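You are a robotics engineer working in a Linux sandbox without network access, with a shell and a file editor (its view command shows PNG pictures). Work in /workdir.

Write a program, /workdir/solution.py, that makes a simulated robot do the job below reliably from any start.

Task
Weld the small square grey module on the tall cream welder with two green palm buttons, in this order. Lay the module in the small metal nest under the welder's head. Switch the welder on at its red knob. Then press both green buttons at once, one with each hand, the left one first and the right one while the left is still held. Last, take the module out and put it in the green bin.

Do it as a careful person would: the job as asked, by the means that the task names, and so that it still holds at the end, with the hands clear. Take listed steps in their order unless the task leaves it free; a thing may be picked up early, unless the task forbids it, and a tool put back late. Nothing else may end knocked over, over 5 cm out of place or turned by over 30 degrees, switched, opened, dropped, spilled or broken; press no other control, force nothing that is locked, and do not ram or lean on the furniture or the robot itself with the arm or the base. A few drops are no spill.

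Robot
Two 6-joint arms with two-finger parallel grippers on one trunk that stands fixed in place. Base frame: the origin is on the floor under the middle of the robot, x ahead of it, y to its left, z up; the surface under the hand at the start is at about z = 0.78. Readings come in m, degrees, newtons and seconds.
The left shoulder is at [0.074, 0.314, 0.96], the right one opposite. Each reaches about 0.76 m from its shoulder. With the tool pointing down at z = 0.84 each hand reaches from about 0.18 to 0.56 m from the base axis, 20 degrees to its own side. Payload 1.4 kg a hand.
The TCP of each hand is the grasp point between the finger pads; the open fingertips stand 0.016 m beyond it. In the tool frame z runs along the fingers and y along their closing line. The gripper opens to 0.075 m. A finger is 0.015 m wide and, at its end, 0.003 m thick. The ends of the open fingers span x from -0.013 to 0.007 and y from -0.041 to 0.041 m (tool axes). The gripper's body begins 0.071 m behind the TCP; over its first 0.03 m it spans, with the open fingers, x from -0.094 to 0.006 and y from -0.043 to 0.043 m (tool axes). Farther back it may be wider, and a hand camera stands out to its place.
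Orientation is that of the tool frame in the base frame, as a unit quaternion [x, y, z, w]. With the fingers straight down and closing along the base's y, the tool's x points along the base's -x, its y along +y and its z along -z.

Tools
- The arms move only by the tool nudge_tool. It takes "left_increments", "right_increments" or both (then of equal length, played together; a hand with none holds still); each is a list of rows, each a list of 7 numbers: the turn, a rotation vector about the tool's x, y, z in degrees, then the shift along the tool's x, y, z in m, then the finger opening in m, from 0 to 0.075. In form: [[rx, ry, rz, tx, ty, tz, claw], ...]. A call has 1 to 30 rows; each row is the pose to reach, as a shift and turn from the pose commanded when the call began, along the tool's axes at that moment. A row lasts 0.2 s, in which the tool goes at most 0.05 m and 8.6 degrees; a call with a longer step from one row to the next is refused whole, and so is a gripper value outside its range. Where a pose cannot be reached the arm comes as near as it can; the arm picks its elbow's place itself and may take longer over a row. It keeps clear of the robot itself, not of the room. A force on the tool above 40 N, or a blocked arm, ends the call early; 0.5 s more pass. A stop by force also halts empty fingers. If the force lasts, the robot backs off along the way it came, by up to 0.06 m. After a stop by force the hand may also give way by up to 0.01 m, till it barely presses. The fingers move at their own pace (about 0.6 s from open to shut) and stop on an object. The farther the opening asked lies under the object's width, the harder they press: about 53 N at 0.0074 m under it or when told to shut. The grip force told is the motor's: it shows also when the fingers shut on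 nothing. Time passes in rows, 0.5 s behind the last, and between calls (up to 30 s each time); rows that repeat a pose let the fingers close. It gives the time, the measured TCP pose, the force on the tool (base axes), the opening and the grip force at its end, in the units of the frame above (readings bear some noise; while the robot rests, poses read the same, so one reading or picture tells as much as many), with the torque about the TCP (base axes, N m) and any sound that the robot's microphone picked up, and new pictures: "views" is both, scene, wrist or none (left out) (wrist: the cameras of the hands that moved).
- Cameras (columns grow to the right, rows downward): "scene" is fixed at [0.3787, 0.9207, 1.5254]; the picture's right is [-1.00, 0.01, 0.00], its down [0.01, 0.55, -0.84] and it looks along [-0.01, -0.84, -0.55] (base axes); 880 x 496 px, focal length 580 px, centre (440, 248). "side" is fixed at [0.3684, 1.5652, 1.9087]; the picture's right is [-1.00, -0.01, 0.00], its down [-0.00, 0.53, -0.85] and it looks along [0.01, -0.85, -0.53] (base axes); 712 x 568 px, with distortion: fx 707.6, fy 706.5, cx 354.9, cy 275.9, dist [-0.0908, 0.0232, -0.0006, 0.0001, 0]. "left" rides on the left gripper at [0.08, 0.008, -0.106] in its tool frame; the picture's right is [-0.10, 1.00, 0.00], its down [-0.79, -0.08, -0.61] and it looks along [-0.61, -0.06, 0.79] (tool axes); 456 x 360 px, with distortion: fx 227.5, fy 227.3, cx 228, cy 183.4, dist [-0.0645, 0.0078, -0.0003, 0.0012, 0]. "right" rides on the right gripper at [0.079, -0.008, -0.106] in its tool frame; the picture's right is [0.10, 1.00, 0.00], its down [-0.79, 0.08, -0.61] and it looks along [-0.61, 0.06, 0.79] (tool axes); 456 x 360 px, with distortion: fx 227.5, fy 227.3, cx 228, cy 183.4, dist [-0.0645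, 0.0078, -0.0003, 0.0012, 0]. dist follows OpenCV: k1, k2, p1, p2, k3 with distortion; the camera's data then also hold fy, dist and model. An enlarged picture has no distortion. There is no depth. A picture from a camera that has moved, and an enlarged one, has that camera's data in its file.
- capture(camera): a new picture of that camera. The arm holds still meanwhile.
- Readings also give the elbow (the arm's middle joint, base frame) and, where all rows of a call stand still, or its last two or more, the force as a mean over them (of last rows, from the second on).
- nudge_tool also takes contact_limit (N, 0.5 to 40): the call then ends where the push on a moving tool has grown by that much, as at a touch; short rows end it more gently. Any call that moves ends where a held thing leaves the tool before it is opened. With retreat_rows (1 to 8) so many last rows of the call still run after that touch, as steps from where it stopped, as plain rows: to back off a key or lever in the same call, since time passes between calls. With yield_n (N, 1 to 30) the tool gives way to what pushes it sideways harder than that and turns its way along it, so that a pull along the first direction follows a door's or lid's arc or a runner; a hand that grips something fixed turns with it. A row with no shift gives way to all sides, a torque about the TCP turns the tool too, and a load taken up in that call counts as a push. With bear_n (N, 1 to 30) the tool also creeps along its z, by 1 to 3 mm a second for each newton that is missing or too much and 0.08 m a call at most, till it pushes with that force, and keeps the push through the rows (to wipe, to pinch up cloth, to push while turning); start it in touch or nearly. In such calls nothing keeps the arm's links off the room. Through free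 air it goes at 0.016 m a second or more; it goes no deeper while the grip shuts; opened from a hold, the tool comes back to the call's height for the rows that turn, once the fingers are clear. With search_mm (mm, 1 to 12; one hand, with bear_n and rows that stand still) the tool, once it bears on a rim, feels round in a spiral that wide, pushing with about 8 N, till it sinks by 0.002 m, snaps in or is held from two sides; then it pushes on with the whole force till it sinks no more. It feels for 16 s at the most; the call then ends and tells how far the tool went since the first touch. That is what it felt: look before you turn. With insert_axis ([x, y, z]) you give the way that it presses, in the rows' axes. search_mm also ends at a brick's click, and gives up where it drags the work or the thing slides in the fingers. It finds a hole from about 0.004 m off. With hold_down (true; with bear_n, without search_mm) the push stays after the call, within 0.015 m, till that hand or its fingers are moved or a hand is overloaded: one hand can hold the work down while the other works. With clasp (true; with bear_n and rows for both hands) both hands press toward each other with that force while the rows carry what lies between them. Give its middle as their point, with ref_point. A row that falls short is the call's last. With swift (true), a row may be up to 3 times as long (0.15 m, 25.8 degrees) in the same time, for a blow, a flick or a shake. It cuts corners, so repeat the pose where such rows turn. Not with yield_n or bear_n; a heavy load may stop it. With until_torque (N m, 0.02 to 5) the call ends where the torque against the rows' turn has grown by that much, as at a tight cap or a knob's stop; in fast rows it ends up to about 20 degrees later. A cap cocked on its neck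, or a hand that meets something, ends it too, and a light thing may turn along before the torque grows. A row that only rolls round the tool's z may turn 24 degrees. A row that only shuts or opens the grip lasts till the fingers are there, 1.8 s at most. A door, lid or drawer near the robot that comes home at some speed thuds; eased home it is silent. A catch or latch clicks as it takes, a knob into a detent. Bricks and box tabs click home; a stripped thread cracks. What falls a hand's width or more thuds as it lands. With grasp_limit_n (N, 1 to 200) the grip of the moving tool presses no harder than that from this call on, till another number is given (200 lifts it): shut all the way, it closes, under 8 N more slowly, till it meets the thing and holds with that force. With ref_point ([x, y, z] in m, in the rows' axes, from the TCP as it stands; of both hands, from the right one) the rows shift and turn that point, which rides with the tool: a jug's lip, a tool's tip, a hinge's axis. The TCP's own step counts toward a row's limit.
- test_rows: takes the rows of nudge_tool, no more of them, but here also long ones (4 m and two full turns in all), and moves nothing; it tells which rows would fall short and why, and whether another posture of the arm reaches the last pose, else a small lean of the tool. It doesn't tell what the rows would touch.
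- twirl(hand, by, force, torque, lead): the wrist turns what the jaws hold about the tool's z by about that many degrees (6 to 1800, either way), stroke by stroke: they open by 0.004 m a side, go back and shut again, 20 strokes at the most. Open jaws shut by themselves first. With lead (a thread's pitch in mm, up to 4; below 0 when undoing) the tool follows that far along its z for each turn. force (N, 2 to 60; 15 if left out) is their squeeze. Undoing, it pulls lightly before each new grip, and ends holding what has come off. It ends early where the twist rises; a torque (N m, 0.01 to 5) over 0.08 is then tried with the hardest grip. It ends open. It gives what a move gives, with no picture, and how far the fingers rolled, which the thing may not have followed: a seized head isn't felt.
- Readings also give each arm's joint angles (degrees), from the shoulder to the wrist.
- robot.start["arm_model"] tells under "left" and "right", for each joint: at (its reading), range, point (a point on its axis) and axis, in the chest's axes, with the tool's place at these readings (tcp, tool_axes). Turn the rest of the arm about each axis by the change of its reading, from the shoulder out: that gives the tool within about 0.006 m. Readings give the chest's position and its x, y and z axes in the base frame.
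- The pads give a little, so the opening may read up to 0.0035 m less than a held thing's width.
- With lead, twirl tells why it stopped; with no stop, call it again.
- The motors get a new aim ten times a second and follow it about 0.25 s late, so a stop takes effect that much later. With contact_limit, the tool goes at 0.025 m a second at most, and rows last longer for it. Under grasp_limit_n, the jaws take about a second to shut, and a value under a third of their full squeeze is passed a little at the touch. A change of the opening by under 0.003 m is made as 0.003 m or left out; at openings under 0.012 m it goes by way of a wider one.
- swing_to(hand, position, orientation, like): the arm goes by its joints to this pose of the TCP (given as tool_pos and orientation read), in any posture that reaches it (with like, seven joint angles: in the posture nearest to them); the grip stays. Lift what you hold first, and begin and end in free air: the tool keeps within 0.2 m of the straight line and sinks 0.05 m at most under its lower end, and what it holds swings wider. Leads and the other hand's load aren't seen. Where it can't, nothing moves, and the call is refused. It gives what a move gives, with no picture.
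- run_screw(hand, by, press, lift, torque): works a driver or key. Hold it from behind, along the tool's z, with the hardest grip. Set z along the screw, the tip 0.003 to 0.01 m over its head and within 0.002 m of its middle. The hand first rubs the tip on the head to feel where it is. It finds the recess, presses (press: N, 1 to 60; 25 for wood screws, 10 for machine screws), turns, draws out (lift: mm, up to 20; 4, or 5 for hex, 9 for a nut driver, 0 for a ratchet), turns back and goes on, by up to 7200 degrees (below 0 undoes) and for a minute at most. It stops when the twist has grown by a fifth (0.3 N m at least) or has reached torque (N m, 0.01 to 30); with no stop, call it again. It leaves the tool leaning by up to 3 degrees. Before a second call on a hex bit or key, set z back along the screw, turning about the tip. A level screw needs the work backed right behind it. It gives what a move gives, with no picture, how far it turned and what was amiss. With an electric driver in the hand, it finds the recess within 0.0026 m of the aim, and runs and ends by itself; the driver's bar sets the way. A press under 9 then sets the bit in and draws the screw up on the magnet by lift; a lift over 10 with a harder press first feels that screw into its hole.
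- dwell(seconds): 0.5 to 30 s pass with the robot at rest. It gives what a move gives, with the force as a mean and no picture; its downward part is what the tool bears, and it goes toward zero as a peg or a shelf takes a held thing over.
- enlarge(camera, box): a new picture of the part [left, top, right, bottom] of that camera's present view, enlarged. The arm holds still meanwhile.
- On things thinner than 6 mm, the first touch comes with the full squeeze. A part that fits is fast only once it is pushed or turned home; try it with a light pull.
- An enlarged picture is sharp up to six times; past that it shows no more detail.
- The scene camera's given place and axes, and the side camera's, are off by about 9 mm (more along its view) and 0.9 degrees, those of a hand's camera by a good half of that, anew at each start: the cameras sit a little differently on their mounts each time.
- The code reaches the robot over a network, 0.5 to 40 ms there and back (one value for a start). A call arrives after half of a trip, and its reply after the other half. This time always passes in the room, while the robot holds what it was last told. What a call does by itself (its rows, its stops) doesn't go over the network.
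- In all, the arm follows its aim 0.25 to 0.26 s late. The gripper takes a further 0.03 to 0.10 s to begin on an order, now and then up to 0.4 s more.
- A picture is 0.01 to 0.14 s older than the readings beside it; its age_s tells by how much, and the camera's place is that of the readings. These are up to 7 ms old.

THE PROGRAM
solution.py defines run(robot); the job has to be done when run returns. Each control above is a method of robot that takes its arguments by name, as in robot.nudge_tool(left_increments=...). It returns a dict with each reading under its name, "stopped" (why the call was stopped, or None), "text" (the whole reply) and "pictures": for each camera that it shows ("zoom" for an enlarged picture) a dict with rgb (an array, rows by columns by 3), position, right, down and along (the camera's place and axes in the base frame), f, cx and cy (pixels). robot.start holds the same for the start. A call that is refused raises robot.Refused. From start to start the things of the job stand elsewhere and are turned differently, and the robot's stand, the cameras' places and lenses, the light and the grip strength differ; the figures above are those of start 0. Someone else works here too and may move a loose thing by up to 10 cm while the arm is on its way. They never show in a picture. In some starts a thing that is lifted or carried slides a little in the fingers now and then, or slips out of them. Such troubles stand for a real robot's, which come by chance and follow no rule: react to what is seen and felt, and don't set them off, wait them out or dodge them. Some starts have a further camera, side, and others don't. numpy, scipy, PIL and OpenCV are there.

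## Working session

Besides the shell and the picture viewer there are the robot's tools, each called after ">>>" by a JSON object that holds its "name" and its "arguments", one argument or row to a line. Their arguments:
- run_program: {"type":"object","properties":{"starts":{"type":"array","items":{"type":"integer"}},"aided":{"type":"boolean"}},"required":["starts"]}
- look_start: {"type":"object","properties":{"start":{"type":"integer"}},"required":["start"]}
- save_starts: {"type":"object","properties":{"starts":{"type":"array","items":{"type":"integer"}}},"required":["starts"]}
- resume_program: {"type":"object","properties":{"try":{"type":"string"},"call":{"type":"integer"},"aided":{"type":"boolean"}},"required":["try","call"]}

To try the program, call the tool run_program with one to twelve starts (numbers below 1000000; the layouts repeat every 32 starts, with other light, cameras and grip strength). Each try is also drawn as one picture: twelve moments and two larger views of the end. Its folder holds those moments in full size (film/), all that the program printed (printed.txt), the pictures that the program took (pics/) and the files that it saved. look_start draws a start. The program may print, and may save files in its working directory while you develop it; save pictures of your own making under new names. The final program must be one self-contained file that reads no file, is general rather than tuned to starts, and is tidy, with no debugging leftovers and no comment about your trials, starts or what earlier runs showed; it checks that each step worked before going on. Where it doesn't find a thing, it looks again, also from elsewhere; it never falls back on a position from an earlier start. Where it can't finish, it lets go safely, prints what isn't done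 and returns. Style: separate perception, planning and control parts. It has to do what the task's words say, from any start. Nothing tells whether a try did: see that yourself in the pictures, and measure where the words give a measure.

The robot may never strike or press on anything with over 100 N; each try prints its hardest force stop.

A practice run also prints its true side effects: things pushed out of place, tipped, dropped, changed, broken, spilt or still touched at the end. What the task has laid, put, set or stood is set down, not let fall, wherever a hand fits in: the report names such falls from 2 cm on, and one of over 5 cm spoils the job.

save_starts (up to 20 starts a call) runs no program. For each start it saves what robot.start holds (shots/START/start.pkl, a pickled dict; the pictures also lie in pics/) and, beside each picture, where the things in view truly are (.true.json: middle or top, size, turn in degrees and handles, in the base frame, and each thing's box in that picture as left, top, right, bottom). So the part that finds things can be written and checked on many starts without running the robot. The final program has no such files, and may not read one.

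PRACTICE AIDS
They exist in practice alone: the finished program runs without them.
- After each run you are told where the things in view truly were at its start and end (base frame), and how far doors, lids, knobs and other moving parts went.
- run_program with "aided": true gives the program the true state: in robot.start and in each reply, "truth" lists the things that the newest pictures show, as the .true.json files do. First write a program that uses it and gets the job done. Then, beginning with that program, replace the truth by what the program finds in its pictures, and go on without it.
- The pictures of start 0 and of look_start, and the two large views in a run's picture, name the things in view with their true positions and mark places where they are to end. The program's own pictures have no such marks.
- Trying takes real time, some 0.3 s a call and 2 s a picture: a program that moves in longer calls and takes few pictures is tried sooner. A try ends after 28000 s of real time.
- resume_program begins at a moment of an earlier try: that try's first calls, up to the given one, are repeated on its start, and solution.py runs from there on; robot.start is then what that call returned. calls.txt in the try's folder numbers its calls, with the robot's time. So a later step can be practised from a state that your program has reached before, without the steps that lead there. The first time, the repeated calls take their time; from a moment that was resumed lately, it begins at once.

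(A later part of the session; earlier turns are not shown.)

View /workdir/runs/052_start202/film.png

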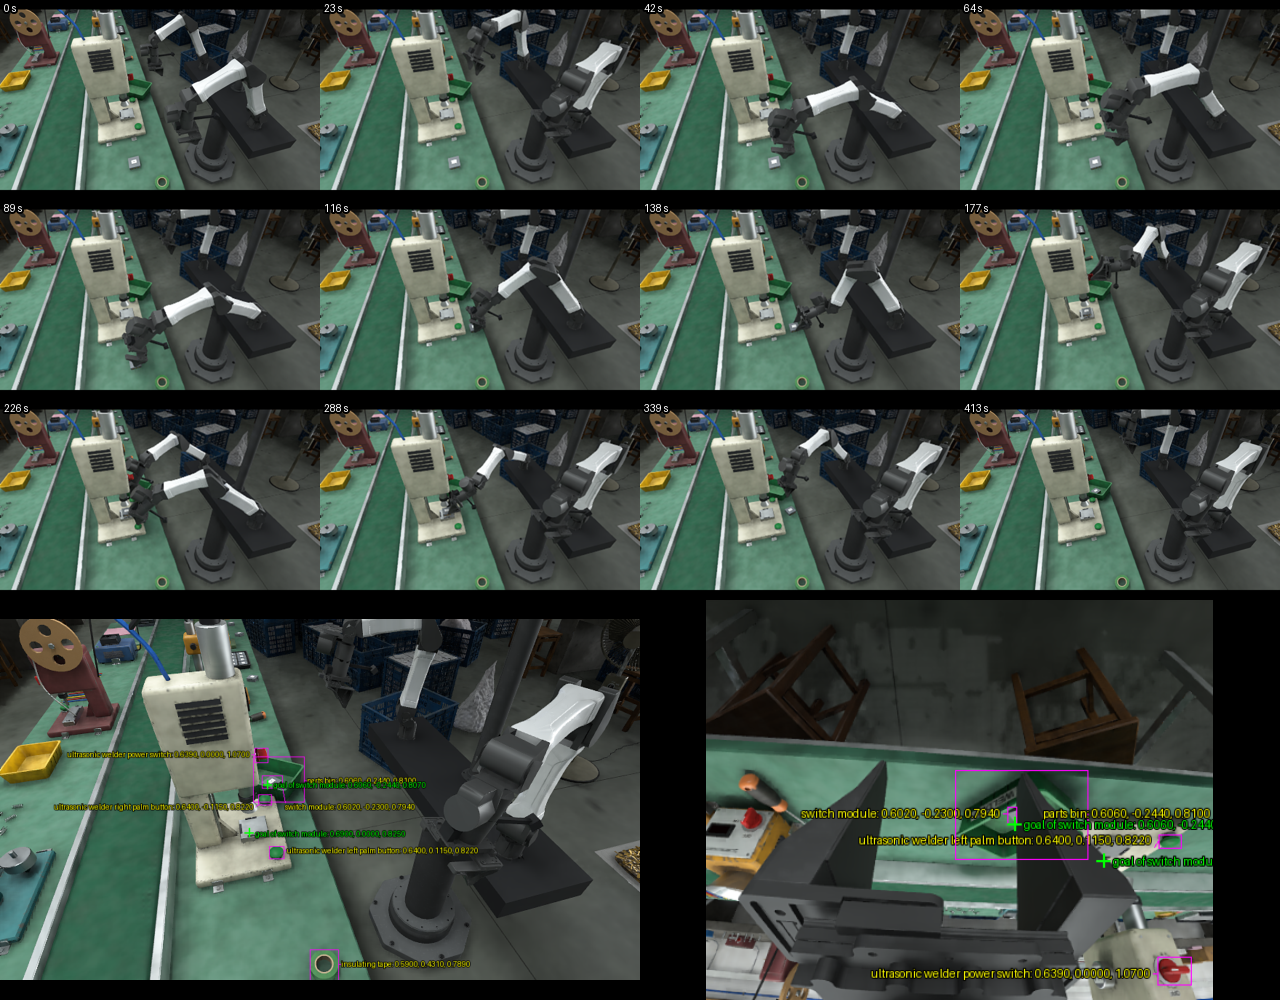

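View /workdir/runs/052_start196/film.png

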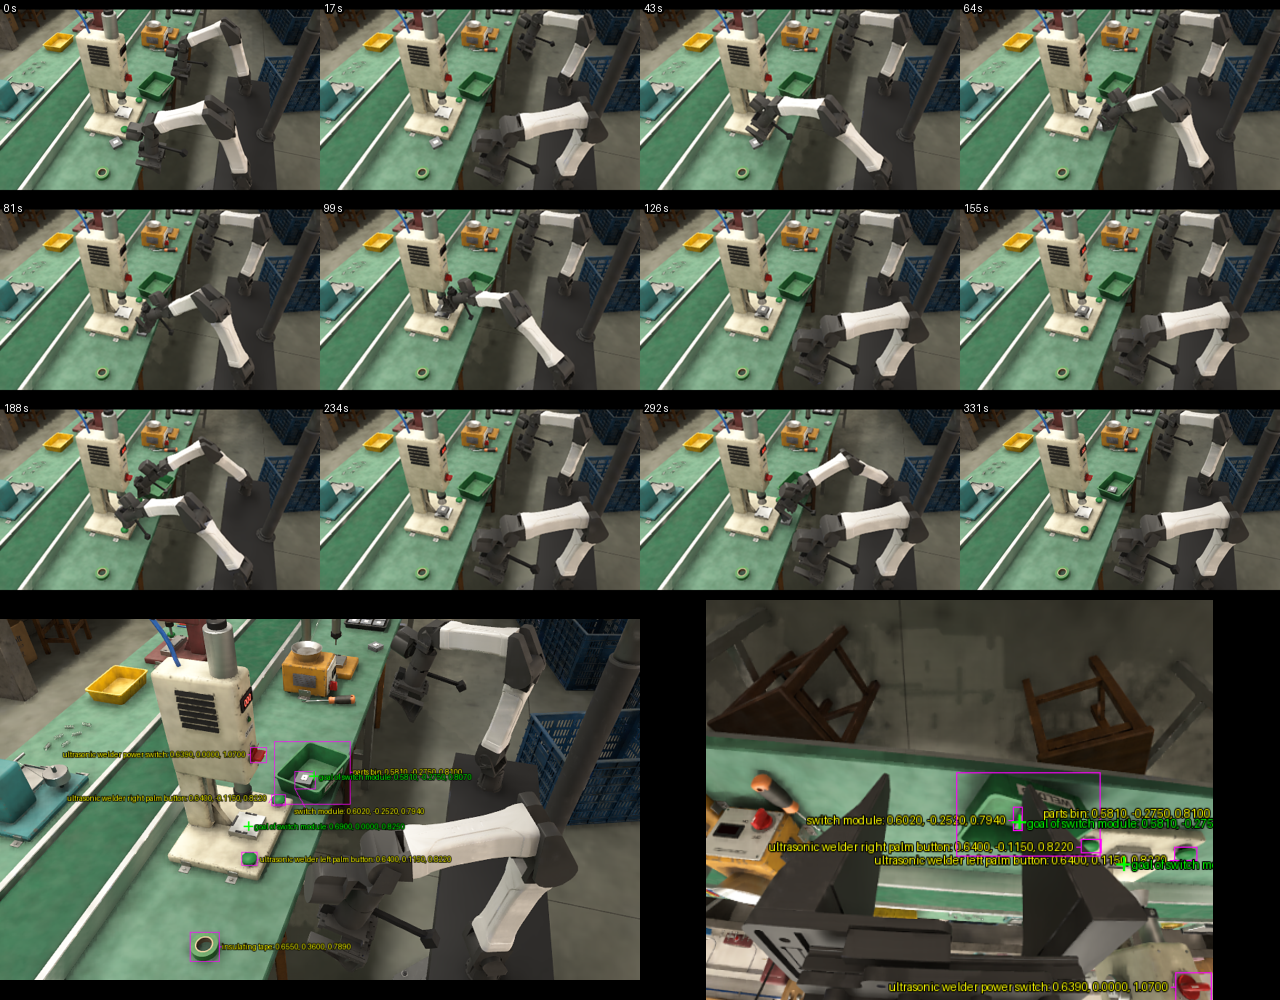

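```bash
cd /workdir; ls runs/052_start202 | head; head -5 runs/052_start202/calls.txt | cut -c1-250; grep -c . runs/052_start202/calls.txt; grep -n -i "thud\|click" runs/052_start202/calls.txt | cut -c1-200 | head
```

```text
calls.txt
film
film.png
pics
printed.txt
solution.py
1 1.6 s nudge_tool
2 3.1 s nudge_tool
3 5.3 s nudge_tool
4 7.0 s nudge_tool
5 8.0 s dwell
260
```

>>> {"name": "run_program", "arguments": {
  "starts": [204,205,206,207,208,209,210,211,212,213]
}}

```text
start 204: the program ran to its end; ended at 333 s after 210 calls; force stops 0; side effects: none; picture: runs/053_start204/film.png
truly, at the start (base frame, m): switch module middle [0.67, 0.217, 0.79], turned -4.0 degrees; ultrasonic welder nest top [0.69, 0.0, 0.825], turned -90.0 degrees; ultrasonic welder power switch middle [0.639, 0.0, 1.07], turned to -0.0 degrees (shut 0.0, open 90.0); ultrasonic welder left palm button middle [0.64, 0.115, 0.822], slid to -0.0 (shut 0.0, open 0.004); ultrasonic welder right palm button middle [0.64, -0.115, 0.822], slid to -0.0 (shut 0.0, open 0.004); parts bin middle [0.683, -0.312, 0.81], turned 161.0 degrees; insulating tape middle [0.713, 0.36, 0.789], turned 0.0 degrees; ultrasonic welder tool middle [0.69, 0.0, 0.91], slid to -0.0 (shut 0.0, open 0.012); ultrasonic welder ram middle [0.69, 0.0, 1.008], slid to -0.0 (shut 0.0, open 0.06)
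truly, at the end (base frame, m): switch module middle [0.639, -0.3, 0.794], turned -18.0 degrees; ultrasonic welder nest top [0.69, 0.0, 0.825], turned -90.0 degrees; ultrasonic welder power switch middle [0.639, 0.0, 1.07], turned to 89.5 degrees (shut 0.0, open 90.0); ultrasonic welder left palm button middle [0.64, 0.115, 0.822], slid to -0.0 (shut 0.0, open 0.004); ultrasonic welder right palm button middle [0.64, -0.115, 0.822], slid to -0.0 (shut 0.0, open 0.004); parts bin middle [0.683, -0.312, 0.81], turned 161.0 degrees
truly, parts that move: ultrasonic welder power switch turns from 0 (shut) to 90 (open) degrees: -0 at the start, -0 to 90 on the way, 89.5 at the end; ultrasonic welder left palm button slides from 0 (shut) to 4 (open) mm: -0 at the start, -0 to 4 on the way, -0 at the end; ultrasonic welder right palm button slides from 0 (shut) to 4 (open) mm: -0 at the start, -0 to 4 on the way, -0 at the end; ultrasonic welder tool slides from 0 (shut) to 12 (open) mm: -0 at the start, -0 to -0 on the way, -0 at the end; ultrasonic welder ram slides from 0 (shut) to 60 (open) mm: -0 at the start, -0 to -0 on the way, -0 at the end
Done: lay the module in the nest.
Done: switch the welder on.
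Done: press both green buttons.
Done: put the module in the green bin.

start 205: the program ran to its end; ended at 332 s after 202 calls; force stops 0; side effects: none; picture: runs/053_start205/film.png
truly, at the start (base frame, m): switch module middle [0.484, 0.338, 0.79], turned -50.0 degrees; ultrasonic welder nest top [0.64, 0.05, 0.825], turned -90.0 degrees; ultrasonic welder power switch middle [0.589, 0.05, 1.07], turned to -0.0 degrees (shut 0.0, open 90.0); ultrasonic welder left palm button middle [0.59, 0.165, 0.822], slid to -0.0 (shut 0.0, open 0.004); ultrasonic welder right palm button middle [0.59, -0.065, 0.822], slid to -0.0 (shut 0.0, open 0.004); parts bin middle [0.618, -0.267, 0.81], turned -170.0 degrees; insulating tape middle [0.54, 0.473, 0.789], turned 0.0 degrees; ultrasonic welder tool middle [0.64, 0.05, 0.91], slid to -0.0 (shut 0.0, open 0.012); ultrasonic welder ram middle [0.64, 0.05, 1.008], slid to -0.0 (shut 0.0, open 0.06); cross screwdriver middle [0.6, -0.68, 0.795], turned 15.0 degrees
truly, at the end (base frame, m): switch module middle [0.573, -0.275, 0.794], turned -80.0 degrees; ultrasonic welder nest top [0.64, 0.05, 0.825], turned -90.0 degrees; ultrasonic welder power switch middle [0.589, 0.05, 1.07], turned to 90.0 degrees (shut 0.0, open 90.0); ultrasonic welder left palm button middle [0.59, 0.165, 0.822], slid to -0.0 (shut 0.0, open 0.004); ultrasonic welder right palm button middle [0.59, -0.065, 0.822], slid to -0.0 (shut 0.0, open 0.004); parts bin middle [0.618, -0.267, 0.81], turned -170.0 degrees; insulating tape middle [0.54, 0.473, 0.789], turned 0.0 degrees
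truly, parts that move: ultrasonic welder power switch turns from 0 (shut) to 90 (open) degrees: -0 at the start, -0 to 90 on the way, 90 at the end; ultrasonic welder left palm button slides from 0 (shut) to 4 (open) mm: -0 at the start, -0 to 4 on the way, -0 at the end; ultrasonic welder right palm button slides from 0 (shut) to 4 (open) mm: -0 at the start, -0 to 4 on the way, -0 at the end; ultrasonic welder tool slides from 0 (shut) to 12 (open) mm: -0 at the start, -0 to 6.8 on the way, -0 at the end; ultrasonic welder ram slides from 0 (shut) to 60 (open) mm: -0 at the start, -0 to 60 on the way, -0 at the end; screw station power switch turns from 0 (shut) to 90 (open) degrees: -0 at the start, -0 to -0 on the way, -0 at the end
Done: lay the module in the nest.
Done: switch the welder on.
Done: press both green buttons.
Trying again: the module isn't where it was.
Done: put the module in the green bin.

start 206: the program ran to its end; ended at 337 s after 221 calls; force stops 0; side effects: none; picture: runs/053_start206/film.png
truly, at the start (base frame, m): switch module middle [0.588, 0.388, 0.79], turned 94.0 degrees; ultrasonic welder nest top [0.64, 0.1, 0.825], turned -90.0 degrees; ultrasonic welder power switch middle [0.589, 0.1, 1.07], turned to -0.0 degrees (shut 0.0, open 90.0); ultrasonic welder left palm button middle [0.59, 0.215, 0.822], slid to -0.0 (shut 0.0, open 0.004); ultrasonic welder right palm button middle [0.59, -0.015, 0.822], slid to -0.0 (shut 0.0, open 0.004); parts bin middle [0.755, -0.2, 0.81], turned 0.0 degrees; cross screwdriver middle [0.6, -0.63, 0.795], turned 15.0 degrees; insulating tape middle [0.715, 0.46, 0.789], turned 0.0 degrees
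truly, at the end (base frame, m): switch module middle [0.736, -0.203, 0.794], turned 90.0 degrees; ultrasonic welder nest top [0.64, 0.1, 0.825], turned -90.0 degrees; ultrasonic welder power switch middle [0.589, 0.1, 1.07], turned to 90.0 degrees (shut 0.0, open 90.0); ultrasonic welder left palm button middle [0.59, 0.215, 0.822], slid to -0.0 (shut 0.0, open 0.004); ultrasonic welder right palm button middle [0.59, -0.015, 0.822], slid to -0.0 (shut 0.0, open 0.004); parts bin middle [0.755, -0.2, 0.81], turned 0.0 degrees; cross screwdriver middle [0.6, -0.63, 0.795], turned 15.0 degrees
truly, parts that move: ultrasonic welder power switch turns from 0 (shut) to 90 (open) degrees: -0 at the start, -0 to 90 on the way, 90 at the end; ultrasonic welder left palm button slides from 0 (shut) to 4 (open) mm: -0 at the start, -0 to 4 on the way, -0 at the end; ultrasonic welder right palm button slides from 0 (shut) to 4 (open) mm: -0 at the start, -0 to 4 on the way, -0 at the end; ultrasonic welder tool slides from 0 (shut) to 12 (open) mm: -0 at the start, -0 to 6.8 on the way, -0 at the end; ultrasonic welder ram slides from 0 (shut) to 60 (open) mm: -0 at the start, -0 to 60 on the way, -0 at the end
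Done: lay the module in the nest.
Done: switch the welder on.
Done: press both green buttons.
Done: put the module in the green bin.

start 207: the program ran to its end; ended at 278 s after 168 calls; force stops 0; side effects: none; picture: runs/053_start207/film.png
truly, at the start (base frame, m): switch module middle [0.509, 0.275, 0.79], turned -127.0 degrees; ultrasonic welder nest top [0.64, 0.0, 0.825], turned -90.0 degrees; ultrasonic welder power switch middle [0.589, 0.0, 1.07], turned to -0.0 degrees (shut 0.0, open 90.0); ultrasonic welder left palm button middle [0.59, 0.115, 0.822], slid to -0.0 (shut 0.0, open 0.004); ultrasonic welder right palm button middle [0.59, -0.115, 0.822], slid to -0.0 (shut 0.0, open 0.004); parts bin middle [0.553, -0.261, 0.81], turned 94.0 degrees; insulating tape middle [0.605, 0.36, 0.789], turned 0.0 degrees; ultrasonic welder tool middle [0.64, 0.0, 0.91], slid to -0.0 (shut 0.0, open 0.012); ultrasonic welder ram middle [0.64, 0.0, 1.008], slid to -0.0 (shut 0.0, open 0.06)
truly, at the end (base frame, m): switch module middle [0.548, -0.238, 0.794], turned -71.0 degrees; ultrasonic welder nest top [0.64, 0.0, 0.825], turned -90.0 degrees; ultrasonic welder power switch middle [0.589, 0.0, 1.07], turned to 90.0 degrees (shut 0.0, open 90.0); ultrasonic welder left palm button middle [0.59, 0.115, 0.822], slid to -0.0 (shut 0.0, open 0.004); ultrasonic welder right palm button middle [0.59, -0.115, 0.822], slid to -0.0 (shut 0.0, open 0.004); parts bin middle [0.553, -0.261, 0.81], turned 94.0 degrees; insulating tape middle [0.605, 0.36, 0.789], turned 0.0 degrees
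truly, parts that move: ultrasonic welder power switch turns from 0 (shut) to 90 (open) degrees: -0 at the start, -0 to 90 on the way, 90 at the end; ultrasonic welder left palm button slides from 0 (shut) to 4 (open) mm: -0 at the start, -0 to 4 on the way, -0 at the end; ultrasonic welder right palm button slides from 0 (shut) to 4 (open) mm: -0 at the start, -0 to 4 on the way, -0 at the end; ultrasonic welder tool slides from 0 (shut) to 12 (open) mm: -0 at the start, -0 to 6.8 on the way, -0 at the end; ultrasonic welder ram slides from 0 (shut) to 60 (open) mm: -0 at the start, -0 to 60 on the way, -0 at the end
Done: lay the module in the nest.
Done: switch the welder on.
Done: press both green buttons.
Done: put the module in the green bin.

start 208: the program ran to its end; ended at 342 s after 221 calls; force stops 0; side effects: none; picture: runs/053_start208/film.png
truly, at the start (base frame, m): switch module middle [0.564, 0.29, 0.79], turned 49.0 degrees; ultrasonic welder nest top [0.64, -0.05, 0.825], turned -90.0 degrees; ultrasonic welder power switch middle [0.589, -0.05, 1.07], turned to -0.0 degrees (shut 0.0, open 90.0); ultrasonic welder left palm button middle [0.59, 0.065, 0.822], slid to -0.0 (shut 0.0, open 0.004); ultrasonic welder right palm button middle [0.59, -0.165, 0.822], slid to -0.0 (shut 0.0, open 0.004); parts bin middle [0.66, -0.33, 0.81], turned -80.0 degrees; insulating tape middle [0.671, 0.31, 0.789], turned 0.0 degrees; ultrasonic welder tool middle [0.64, -0.05, 0.91], slid to -0.0 (shut 0.0, open 0.012); ultrasonic welder ram middle [0.64, -0.05, 1.008], slid to -0.0 (shut 0.0, open 0.06)
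truly, at the end (base frame, m): switch module middle [0.677, -0.314, 0.794], turned 10.0 degrees; ultrasonic welder nest top [0.64, -0.05, 0.825], turned -90.0 degrees; ultrasonic welder power switch middle [0.589, -0.05, 1.07], turned to 90.0 degrees (shut 0.0, open 90.0); ultrasonic welder left palm button middle [0.59, 0.065, 0.822], slid to -0.0 (shut 0.0, open 0.004); ultrasonic welder right palm button middle [0.59, -0.165, 0.822], slid to -0.0 (shut 0.0, open 0.004); parts bin middle [0.66, -0.33, 0.81], turned -80.0 degrees
truly, parts that move: ultrasonic welder power switch turns from 0 (shut) to 90 (open) degrees: -0 at the start, -0 to 90 on the way, 90 at the end; ultrasonic welder left palm button slides from 0 (shut) to 4 (open) mm: -0 at the start, -0 to 4 on the way, -0 at the end; ultrasonic welder right palm button slides from 0 (shut) to 4 (open) mm: -0 at the start, -0 to 4 on the way, -0 at the end; ultrasonic welder tool slides from 0 (shut) to 12 (open) mm: -0 at the start, -0 to 6.8 on the way, -0 at the end; ultrasonic welder ram slides from 0 (shut) to 60 (open) mm: -0 at the start, -0 to 60 on the way, -0 at the end
Done: lay the module in the nest.
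Done: switch the welder on.
Done: press both green buttons.
Done: put the module in the green bin.

start 209: the program ran to its end; ended at 279 s after 173 calls; force stops 0; side effects: none; picture: runs/053_start209/film.png
truly, at the start (base frame, m): switch module middle [0.495, -0.012, 0.79], turned 84.0 degrees; ultrasonic welder nest top [0.64, 0.0, 0.825], turned -90.0 degrees; ultrasonic welder power switch middle [0.589, 0.0, 1.07], turned to -0.0 degrees (shut 0.0, open 90.0); ultrasonic welder left palm button middle [0.59, 0.115, 0.822], slid to -0.0 (shut 0.0, open 0.004); ultrasonic welder right palm button middle [0.59, -0.115, 0.822], slid to -0.0 (shut 0.0, open 0.004); parts bin middle [0.608, -0.512, 0.81], turned 16.0 degrees; insulating tape middle [0.54, 0.232, 0.789], turned 0.0 degrees; ultrasonic welder tool middle [0.64, 0.0, 0.91], slid to -0.0 (shut 0.0, open 0.012); ultrasonic welder ram middle [0.64, 0.0, 1.008], slid to -0.0 (shut 0.0, open 0.06)
truly, at the end (base frame, m): switch module middle [0.602, -0.529, 0.794], turned 46.0 degrees; ultrasonic welder nest top [0.64, 0.0, 0.825], turned -90.0 degrees; ultrasonic welder power switch middle [0.589, 0.0, 1.07], turned to 90.0 degrees (shut 0.0, open 90.0); ultrasonic welder left palm button middle [0.59, 0.115, 0.822], slid to -0.0 (shut 0.0, open 0.004); ultrasonic welder right palm button middle [0.59, -0.115, 0.822], slid to -0.0 (shut 0.0, open 0.004); parts bin middle [0.608, -0.512, 0.81], turned 16.0 degrees; insulating tape middle [0.54, 0.232, 0.789], turned 0.0 degrees
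truly, parts that move: ultrasonic welder power switch turns from 0 (shut) to 90 (open) degrees: -0 at the start, -0 to 90 on the way, 90 at the end; ultrasonic welder left palm button slides from 0 (shut) to 4 (open) mm: -0 at the start, -0 to 4 on the way, -0 at the end; ultrasonic welder right palm button slides from 0 (shut) to 4 (open) mm: -0 at the start, -0 to 4 on the way, -0 at the end; ultrasonic welder tool slides from 0 (shut) to 12 (open) mm: -0 at the start, -0 to 6.8 on the way, -0 at the end; ultrasonic welder ram slides from 0 (shut) to 60 (open) mm: -0 at the start, -0 to 60 on the way, -0 at the end; screw station power switch turns from 0 (shut) to 90 (open) degrees: -0 at the start, -0 to -0 on the way, -0 at the end
Done: lay the module in the nest.
Done: switch the welder on.
Done: press both green buttons.
Done: put the module in the green bin.

start 210: the program ran to its end; ended at 403 s after 247 calls; force stops 0; side effects: none; picture: runs/053_start210/film.png
truly, at the start (base frame, m): switch module middle [0.687, 0.386, 0.79], turned 0.0 degrees; ultrasonic welder nest top [0.69, 0.05, 0.825], turned -90.0 degrees; ultrasonic welder power switch middle [0.639, 0.05, 1.07], turned to -0.0 degrees (shut 0.0, open 90.0); ultrasonic welder left palm button middle [0.64, 0.165, 0.822], slid to -0.0 (shut 0.0, open 0.004); ultrasonic welder right palm button middle [0.64, -0.065, 0.822], slid to -0.0 (shut 0.0, open 0.004); parts bin middle [0.685, -0.224, 0.81], turned -151.0 degrees; ultrasonic welder tool middle [0.69, 0.05, 0.91], slid to -0.0 (shut 0.0, open 0.012); ultrasonic welder ram middle [0.69, 0.05, 1.008], slid to -0.0 (shut 0.0, open 0.06); insulating tape middle [0.775, 0.41, 0.789], turned 0.0 degrees
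truly, at the end (base frame, m): switch module middle [0.676, -0.246, 0.794], turned 15.0 degrees; ultrasonic welder nest top [0.69, 0.05, 0.825], turned -90.0 degrees; ultrasonic welder power switch middle [0.639, 0.05, 1.07], turned to 90.0 degrees (shut 0.0, open 90.0); ultrasonic welder left palm button middle [0.64, 0.165, 0.822], slid to -0.0 (shut 0.0, open 0.004); ultrasonic welder right palm button middle [0.64, -0.065, 0.822], slid to -0.0 (shut 0.0, open 0.004); parts bin middle [0.685, -0.224, 0.81], turned -150.0 degrees
truly, parts that move: ultrasonic welder power switch turns from 0 (shut) to 90 (open) degrees: -0 at the start, -0 to 90 on the way, 90 at the end; ultrasonic welder left palm button slides from 0 (shut) to 4 (open) mm: -0 at the start, -0 to 4 on the way, -0 at the end; ultrasonic welder right palm button slides from 0 (shut) to 4 (open) mm: -0 at the start, -0 to 4 on the way, -0 at the end; ultrasonic welder tool slides from 0 (shut) to 12 (open) mm: -0 at the start, -0 to -0 on the way, -0 at the end; ultrasonic welder ram slides from 0 (shut) to 60 (open) mm: -0 at the start, -0 to 36.6 on the way, -0 at the end
Done: lay the module in the nest.
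Done: switch the welder on.
Done: press both green buttons.
Trying again: the module isn't where it was.
Done: put the module in the green bin.

start 211: the program ran to its end; ended at 323 s after 197 calls; force stops 0; side effects: none; picture: runs/053_start211/film.png
truly, at the start (base frame, m): switch module middle [0.492, 0.266, 0.79], turned 147.0 degrees; ultrasonic welder nest top [0.64, 0.0, 0.825], turned -90.0 degrees; ultrasonic welder power switch middle [0.589, 0.0, 1.07], turned to -0.0 degrees (shut 0.0, open 90.0); ultrasonic welder left palm button middle [0.59, 0.115, 0.822], slid to -0.0 (shut 0.0, open 0.004); ultrasonic welder right palm button middle [0.59, -0.115, 0.822], slid to -0.0 (shut 0.0, open 0.004); parts bin middle [0.558, -0.319, 0.81], turned 16.0 degrees; insulating tape middle [0.627, 0.36, 0.789], turned 0.0 degrees; ultrasonic welder tool middle [0.64, 0.0, 0.91], slid to -0.0 (shut 0.0, open 0.012); ultrasonic welder ram middle [0.64, 0.0, 1.008], slid to -0.0 (shut 0.0, open 0.06)
truly, at the end (base frame, m): switch module middle [0.563, -0.321, 0.794], turned 136.0 degrees; ultrasonic welder nest top [0.64, 0.0, 0.825], turned -90.0 degrees; ultrasonic welder power switch middle [0.589, 0.0, 1.07], turned to 90.0 degrees (shut 0.0, open 90.0); ultrasonic welder left palm button middle [0.59, 0.115, 0.822], slid to -0.0 (shut 0.0, open 0.004); ultrasonic welder right palm button middle [0.59, -0.115, 0.822], slid to -0.0 (shut 0.0, open 0.004); parts bin middle [0.558, -0.319, 0.81], turned 16.0 degrees
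truly, parts that move: ultrasonic welder power switch turns from 0 (shut) to 90 (open) degrees: -0 at the start, -0 to 90 on the way, 90 at the end; ultrasonic welder left palm button slides from 0 (shut) to 4 (open) mm: -0 at the start, -0 to 4 on the way, -0 at the end; ultrasonic welder right palm button slides from 0 (shut) to 4 (open) mm: -0 at the start, -0 to 4 on the way, -0 at the end; ultrasonic welder tool slides from 0 (shut) to 12 (open) mm: -0 at the start, -0 to 2.5 on the way, -0 at the end; ultrasonic welder ram slides from 0 (shut) to 60 (open) mm: -0 at the start, -0 to 55.5 on the way, -0 at the end
Done: lay the module in the nest.
Done: switch the welder on.
Done: press both green buttons.
Done: put the module in the green bin.

start 212: the program ran to its end; ended at 323 s after 201 calls; force stops 0; side effects: none; picture: runs/053_start212/film.png
truly, at the start (base frame, m): switch module middle [0.626, 0.349, 0.79], turned 25.0 degrees; ultrasonic welder nest top [0.69, 0.1, 0.825], turned -90.0 degrees; ultrasonic welder power switch middle [0.639, 0.1, 1.07], turned to -0.0 degrees (shut 0.0, open 90.0); ultrasonic welder left palm button middle [0.64, 0.215, 0.822], slid to -0.0 (shut 0.0, open 0.004); ultrasonic welder right palm button middle [0.64, -0.015, 0.822], slid to -0.0 (shut 0.0, open 0.004); parts bin middle [0.68, -0.22, 0.81], turned 155.0 degrees; ultrasonic welder tool middle [0.69, 0.1, 0.91], slid to -0.0 (shut 0.0, open 0.012); ultrasonic welder ram middle [0.69, 0.1, 1.008], slid to -0.0 (shut 0.0, open 0.06); insulating tape middle [0.771, 0.46, 0.789], turned 0.0 degrees; cross screwdriver middle [0.65, -0.63, 0.795], turned 15.0 degrees
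truly, at the end (base frame, m): switch module middle [0.672, -0.219, 0.794], turned -24.0 degrees; ultrasonic welder nest top [0.69, 0.1, 0.825], turned -90.0 degrees; ultrasonic welder power switch middle [0.639, 0.1, 1.07], turned to 90.0 degrees (shut 0.0, open 90.0); ultrasonic welder left palm button middle [0.64, 0.215, 0.822], slid to -0.0 (shut 0.0, open 0.004); ultrasonic welder right palm button middle [0.64, -0.015, 0.822], slid to -0.0 (shut 0.0, open 0.004); parts bin middle [0.68, -0.22, 0.81], turned 155.0 degrees
truly, parts that move: ultrasonic welder power switch turns from 0 (shut) to 90 (open) degrees: -0 at the start, -0 to 90 on the way, 90 at the end; ultrasonic welder left palm button slides from 0 (shut) to 4 (open) mm: -0 at the start, -0 to 4 on the way, -0 at the end; ultrasonic welder right palm button slides from 0 (shut) to 4 (open) mm: -0 at the start, -0 to 4 on the way, -0 at the end; ultrasonic welder tool slides from 0 (shut) to 12 (open) mm: -0 at the start, -0 to 6.8 on the way, -0 at the end; ultrasonic welder ram slides from 0 (shut) to 60 (open) mm: -0 at the start, -0 to 60 on the way, -0 at the end
Done: lay the module in the nest.
Done: switch the welder on.
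Done: press both green buttons.
Trying again: the module slipped out of the fingers.
Done: put the module in the green bin.

start 213: the program ran to its end; ended at 278 s after 174 calls; force stops 0; side effects: none; picture: runs/053_start213/film.png
truly, at the start (base frame, m): switch module middle [0.507, 0.148, 0.79], turned 133.0 degrees; ultrasonic welder nest top [0.64, 0.0, 0.825], turned -90.0 degrees; ultrasonic welder power switch middle [0.589, 0.0, 1.07], turned to -0.0 degrees (shut 0.0, open 90.0); ultrasonic welder left palm button middle [0.59, 0.115, 0.822], slid to -0.0 (shut 0.0, open 0.004); ultrasonic welder right palm button middle [0.59, -0.115, 0.822], slid to -0.0 (shut 0.0, open 0.004); parts bin middle [0.595, -0.367, 0.81], turned -152.0 degrees; insulating tape middle [0.656, 0.36, 0.789], turned 0.0 degrees; ultrasonic welder tool middle [0.64, 0.0, 0.91], slid to -0.0 (shut 0.0, open 0.012); ultrasonic welder ram middle [0.64, 0.0, 1.008], slid to -0.0 (shut 0.0, open 0.06)
truly, at the end (base frame, m): switch module middle [0.578, -0.361, 0.794], turned 42.0 degrees; ultrasonic welder nest top [0.64, 0.0, 0.825], turned -90.0 degrees; ultrasonic welder power switch middle [0.589, 0.0, 1.07], turned to 90.0 degrees (shut 0.0, open 90.0); ultrasonic welder left palm button middle [0.59, 0.115, 0.822], slid to -0.0 (shut 0.0, open 0.004); ultrasonic welder right palm button middle [0.59, -0.115, 0.822], slid to -0.0 (shut 0.0, open 0.004); parts bin middle [0.595, -0.367, 0.81], turned -152.0 degrees; insulating tape middle [0.656, 0.36, 0.789], turned 0.0 degrees
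truly, parts that move: ultrasonic welder power switch turns from 0 (shut) to 90 (open) degrees: -0 at the start, -0 to 90 on the way, 90 at the end; ultrasonic welder left palm button slides from 0 (shut) to 4 (open) mm: -0 at the start, -0 to 4 on the way, -0 at the end; ultrasonic welder right palm button slides from 0 (shut) to 4 (open) mm: -0 at the start, -0 to 4 on the way, -0 at the end; ultrasonic welder tool slides from 0 (shut) to 12 (open) mm: -0 at the start, -0 to -0 on the way, -0 at the end; ultrasonic welder ram slides from 0 (shut) to 60 (open) mm: -0 at the start, -0 to -0 on the way, -0 at the end; screw station power switch turns from 0 (shut) to 90 (open) degrees: -0 at the start, -0 to -0 on the way, -0 at the end
Done: lay the module in the nest.
Done: switch the welder on.
Done: press both green buttons.
Done: put the module in the green bin.
```

```bash
cd /workdir; cmp solution.py old/final_052.py && echo same; ls runs | tail -4
```

```text
same
053_start210
053_start211
053_start212
053_start213
```

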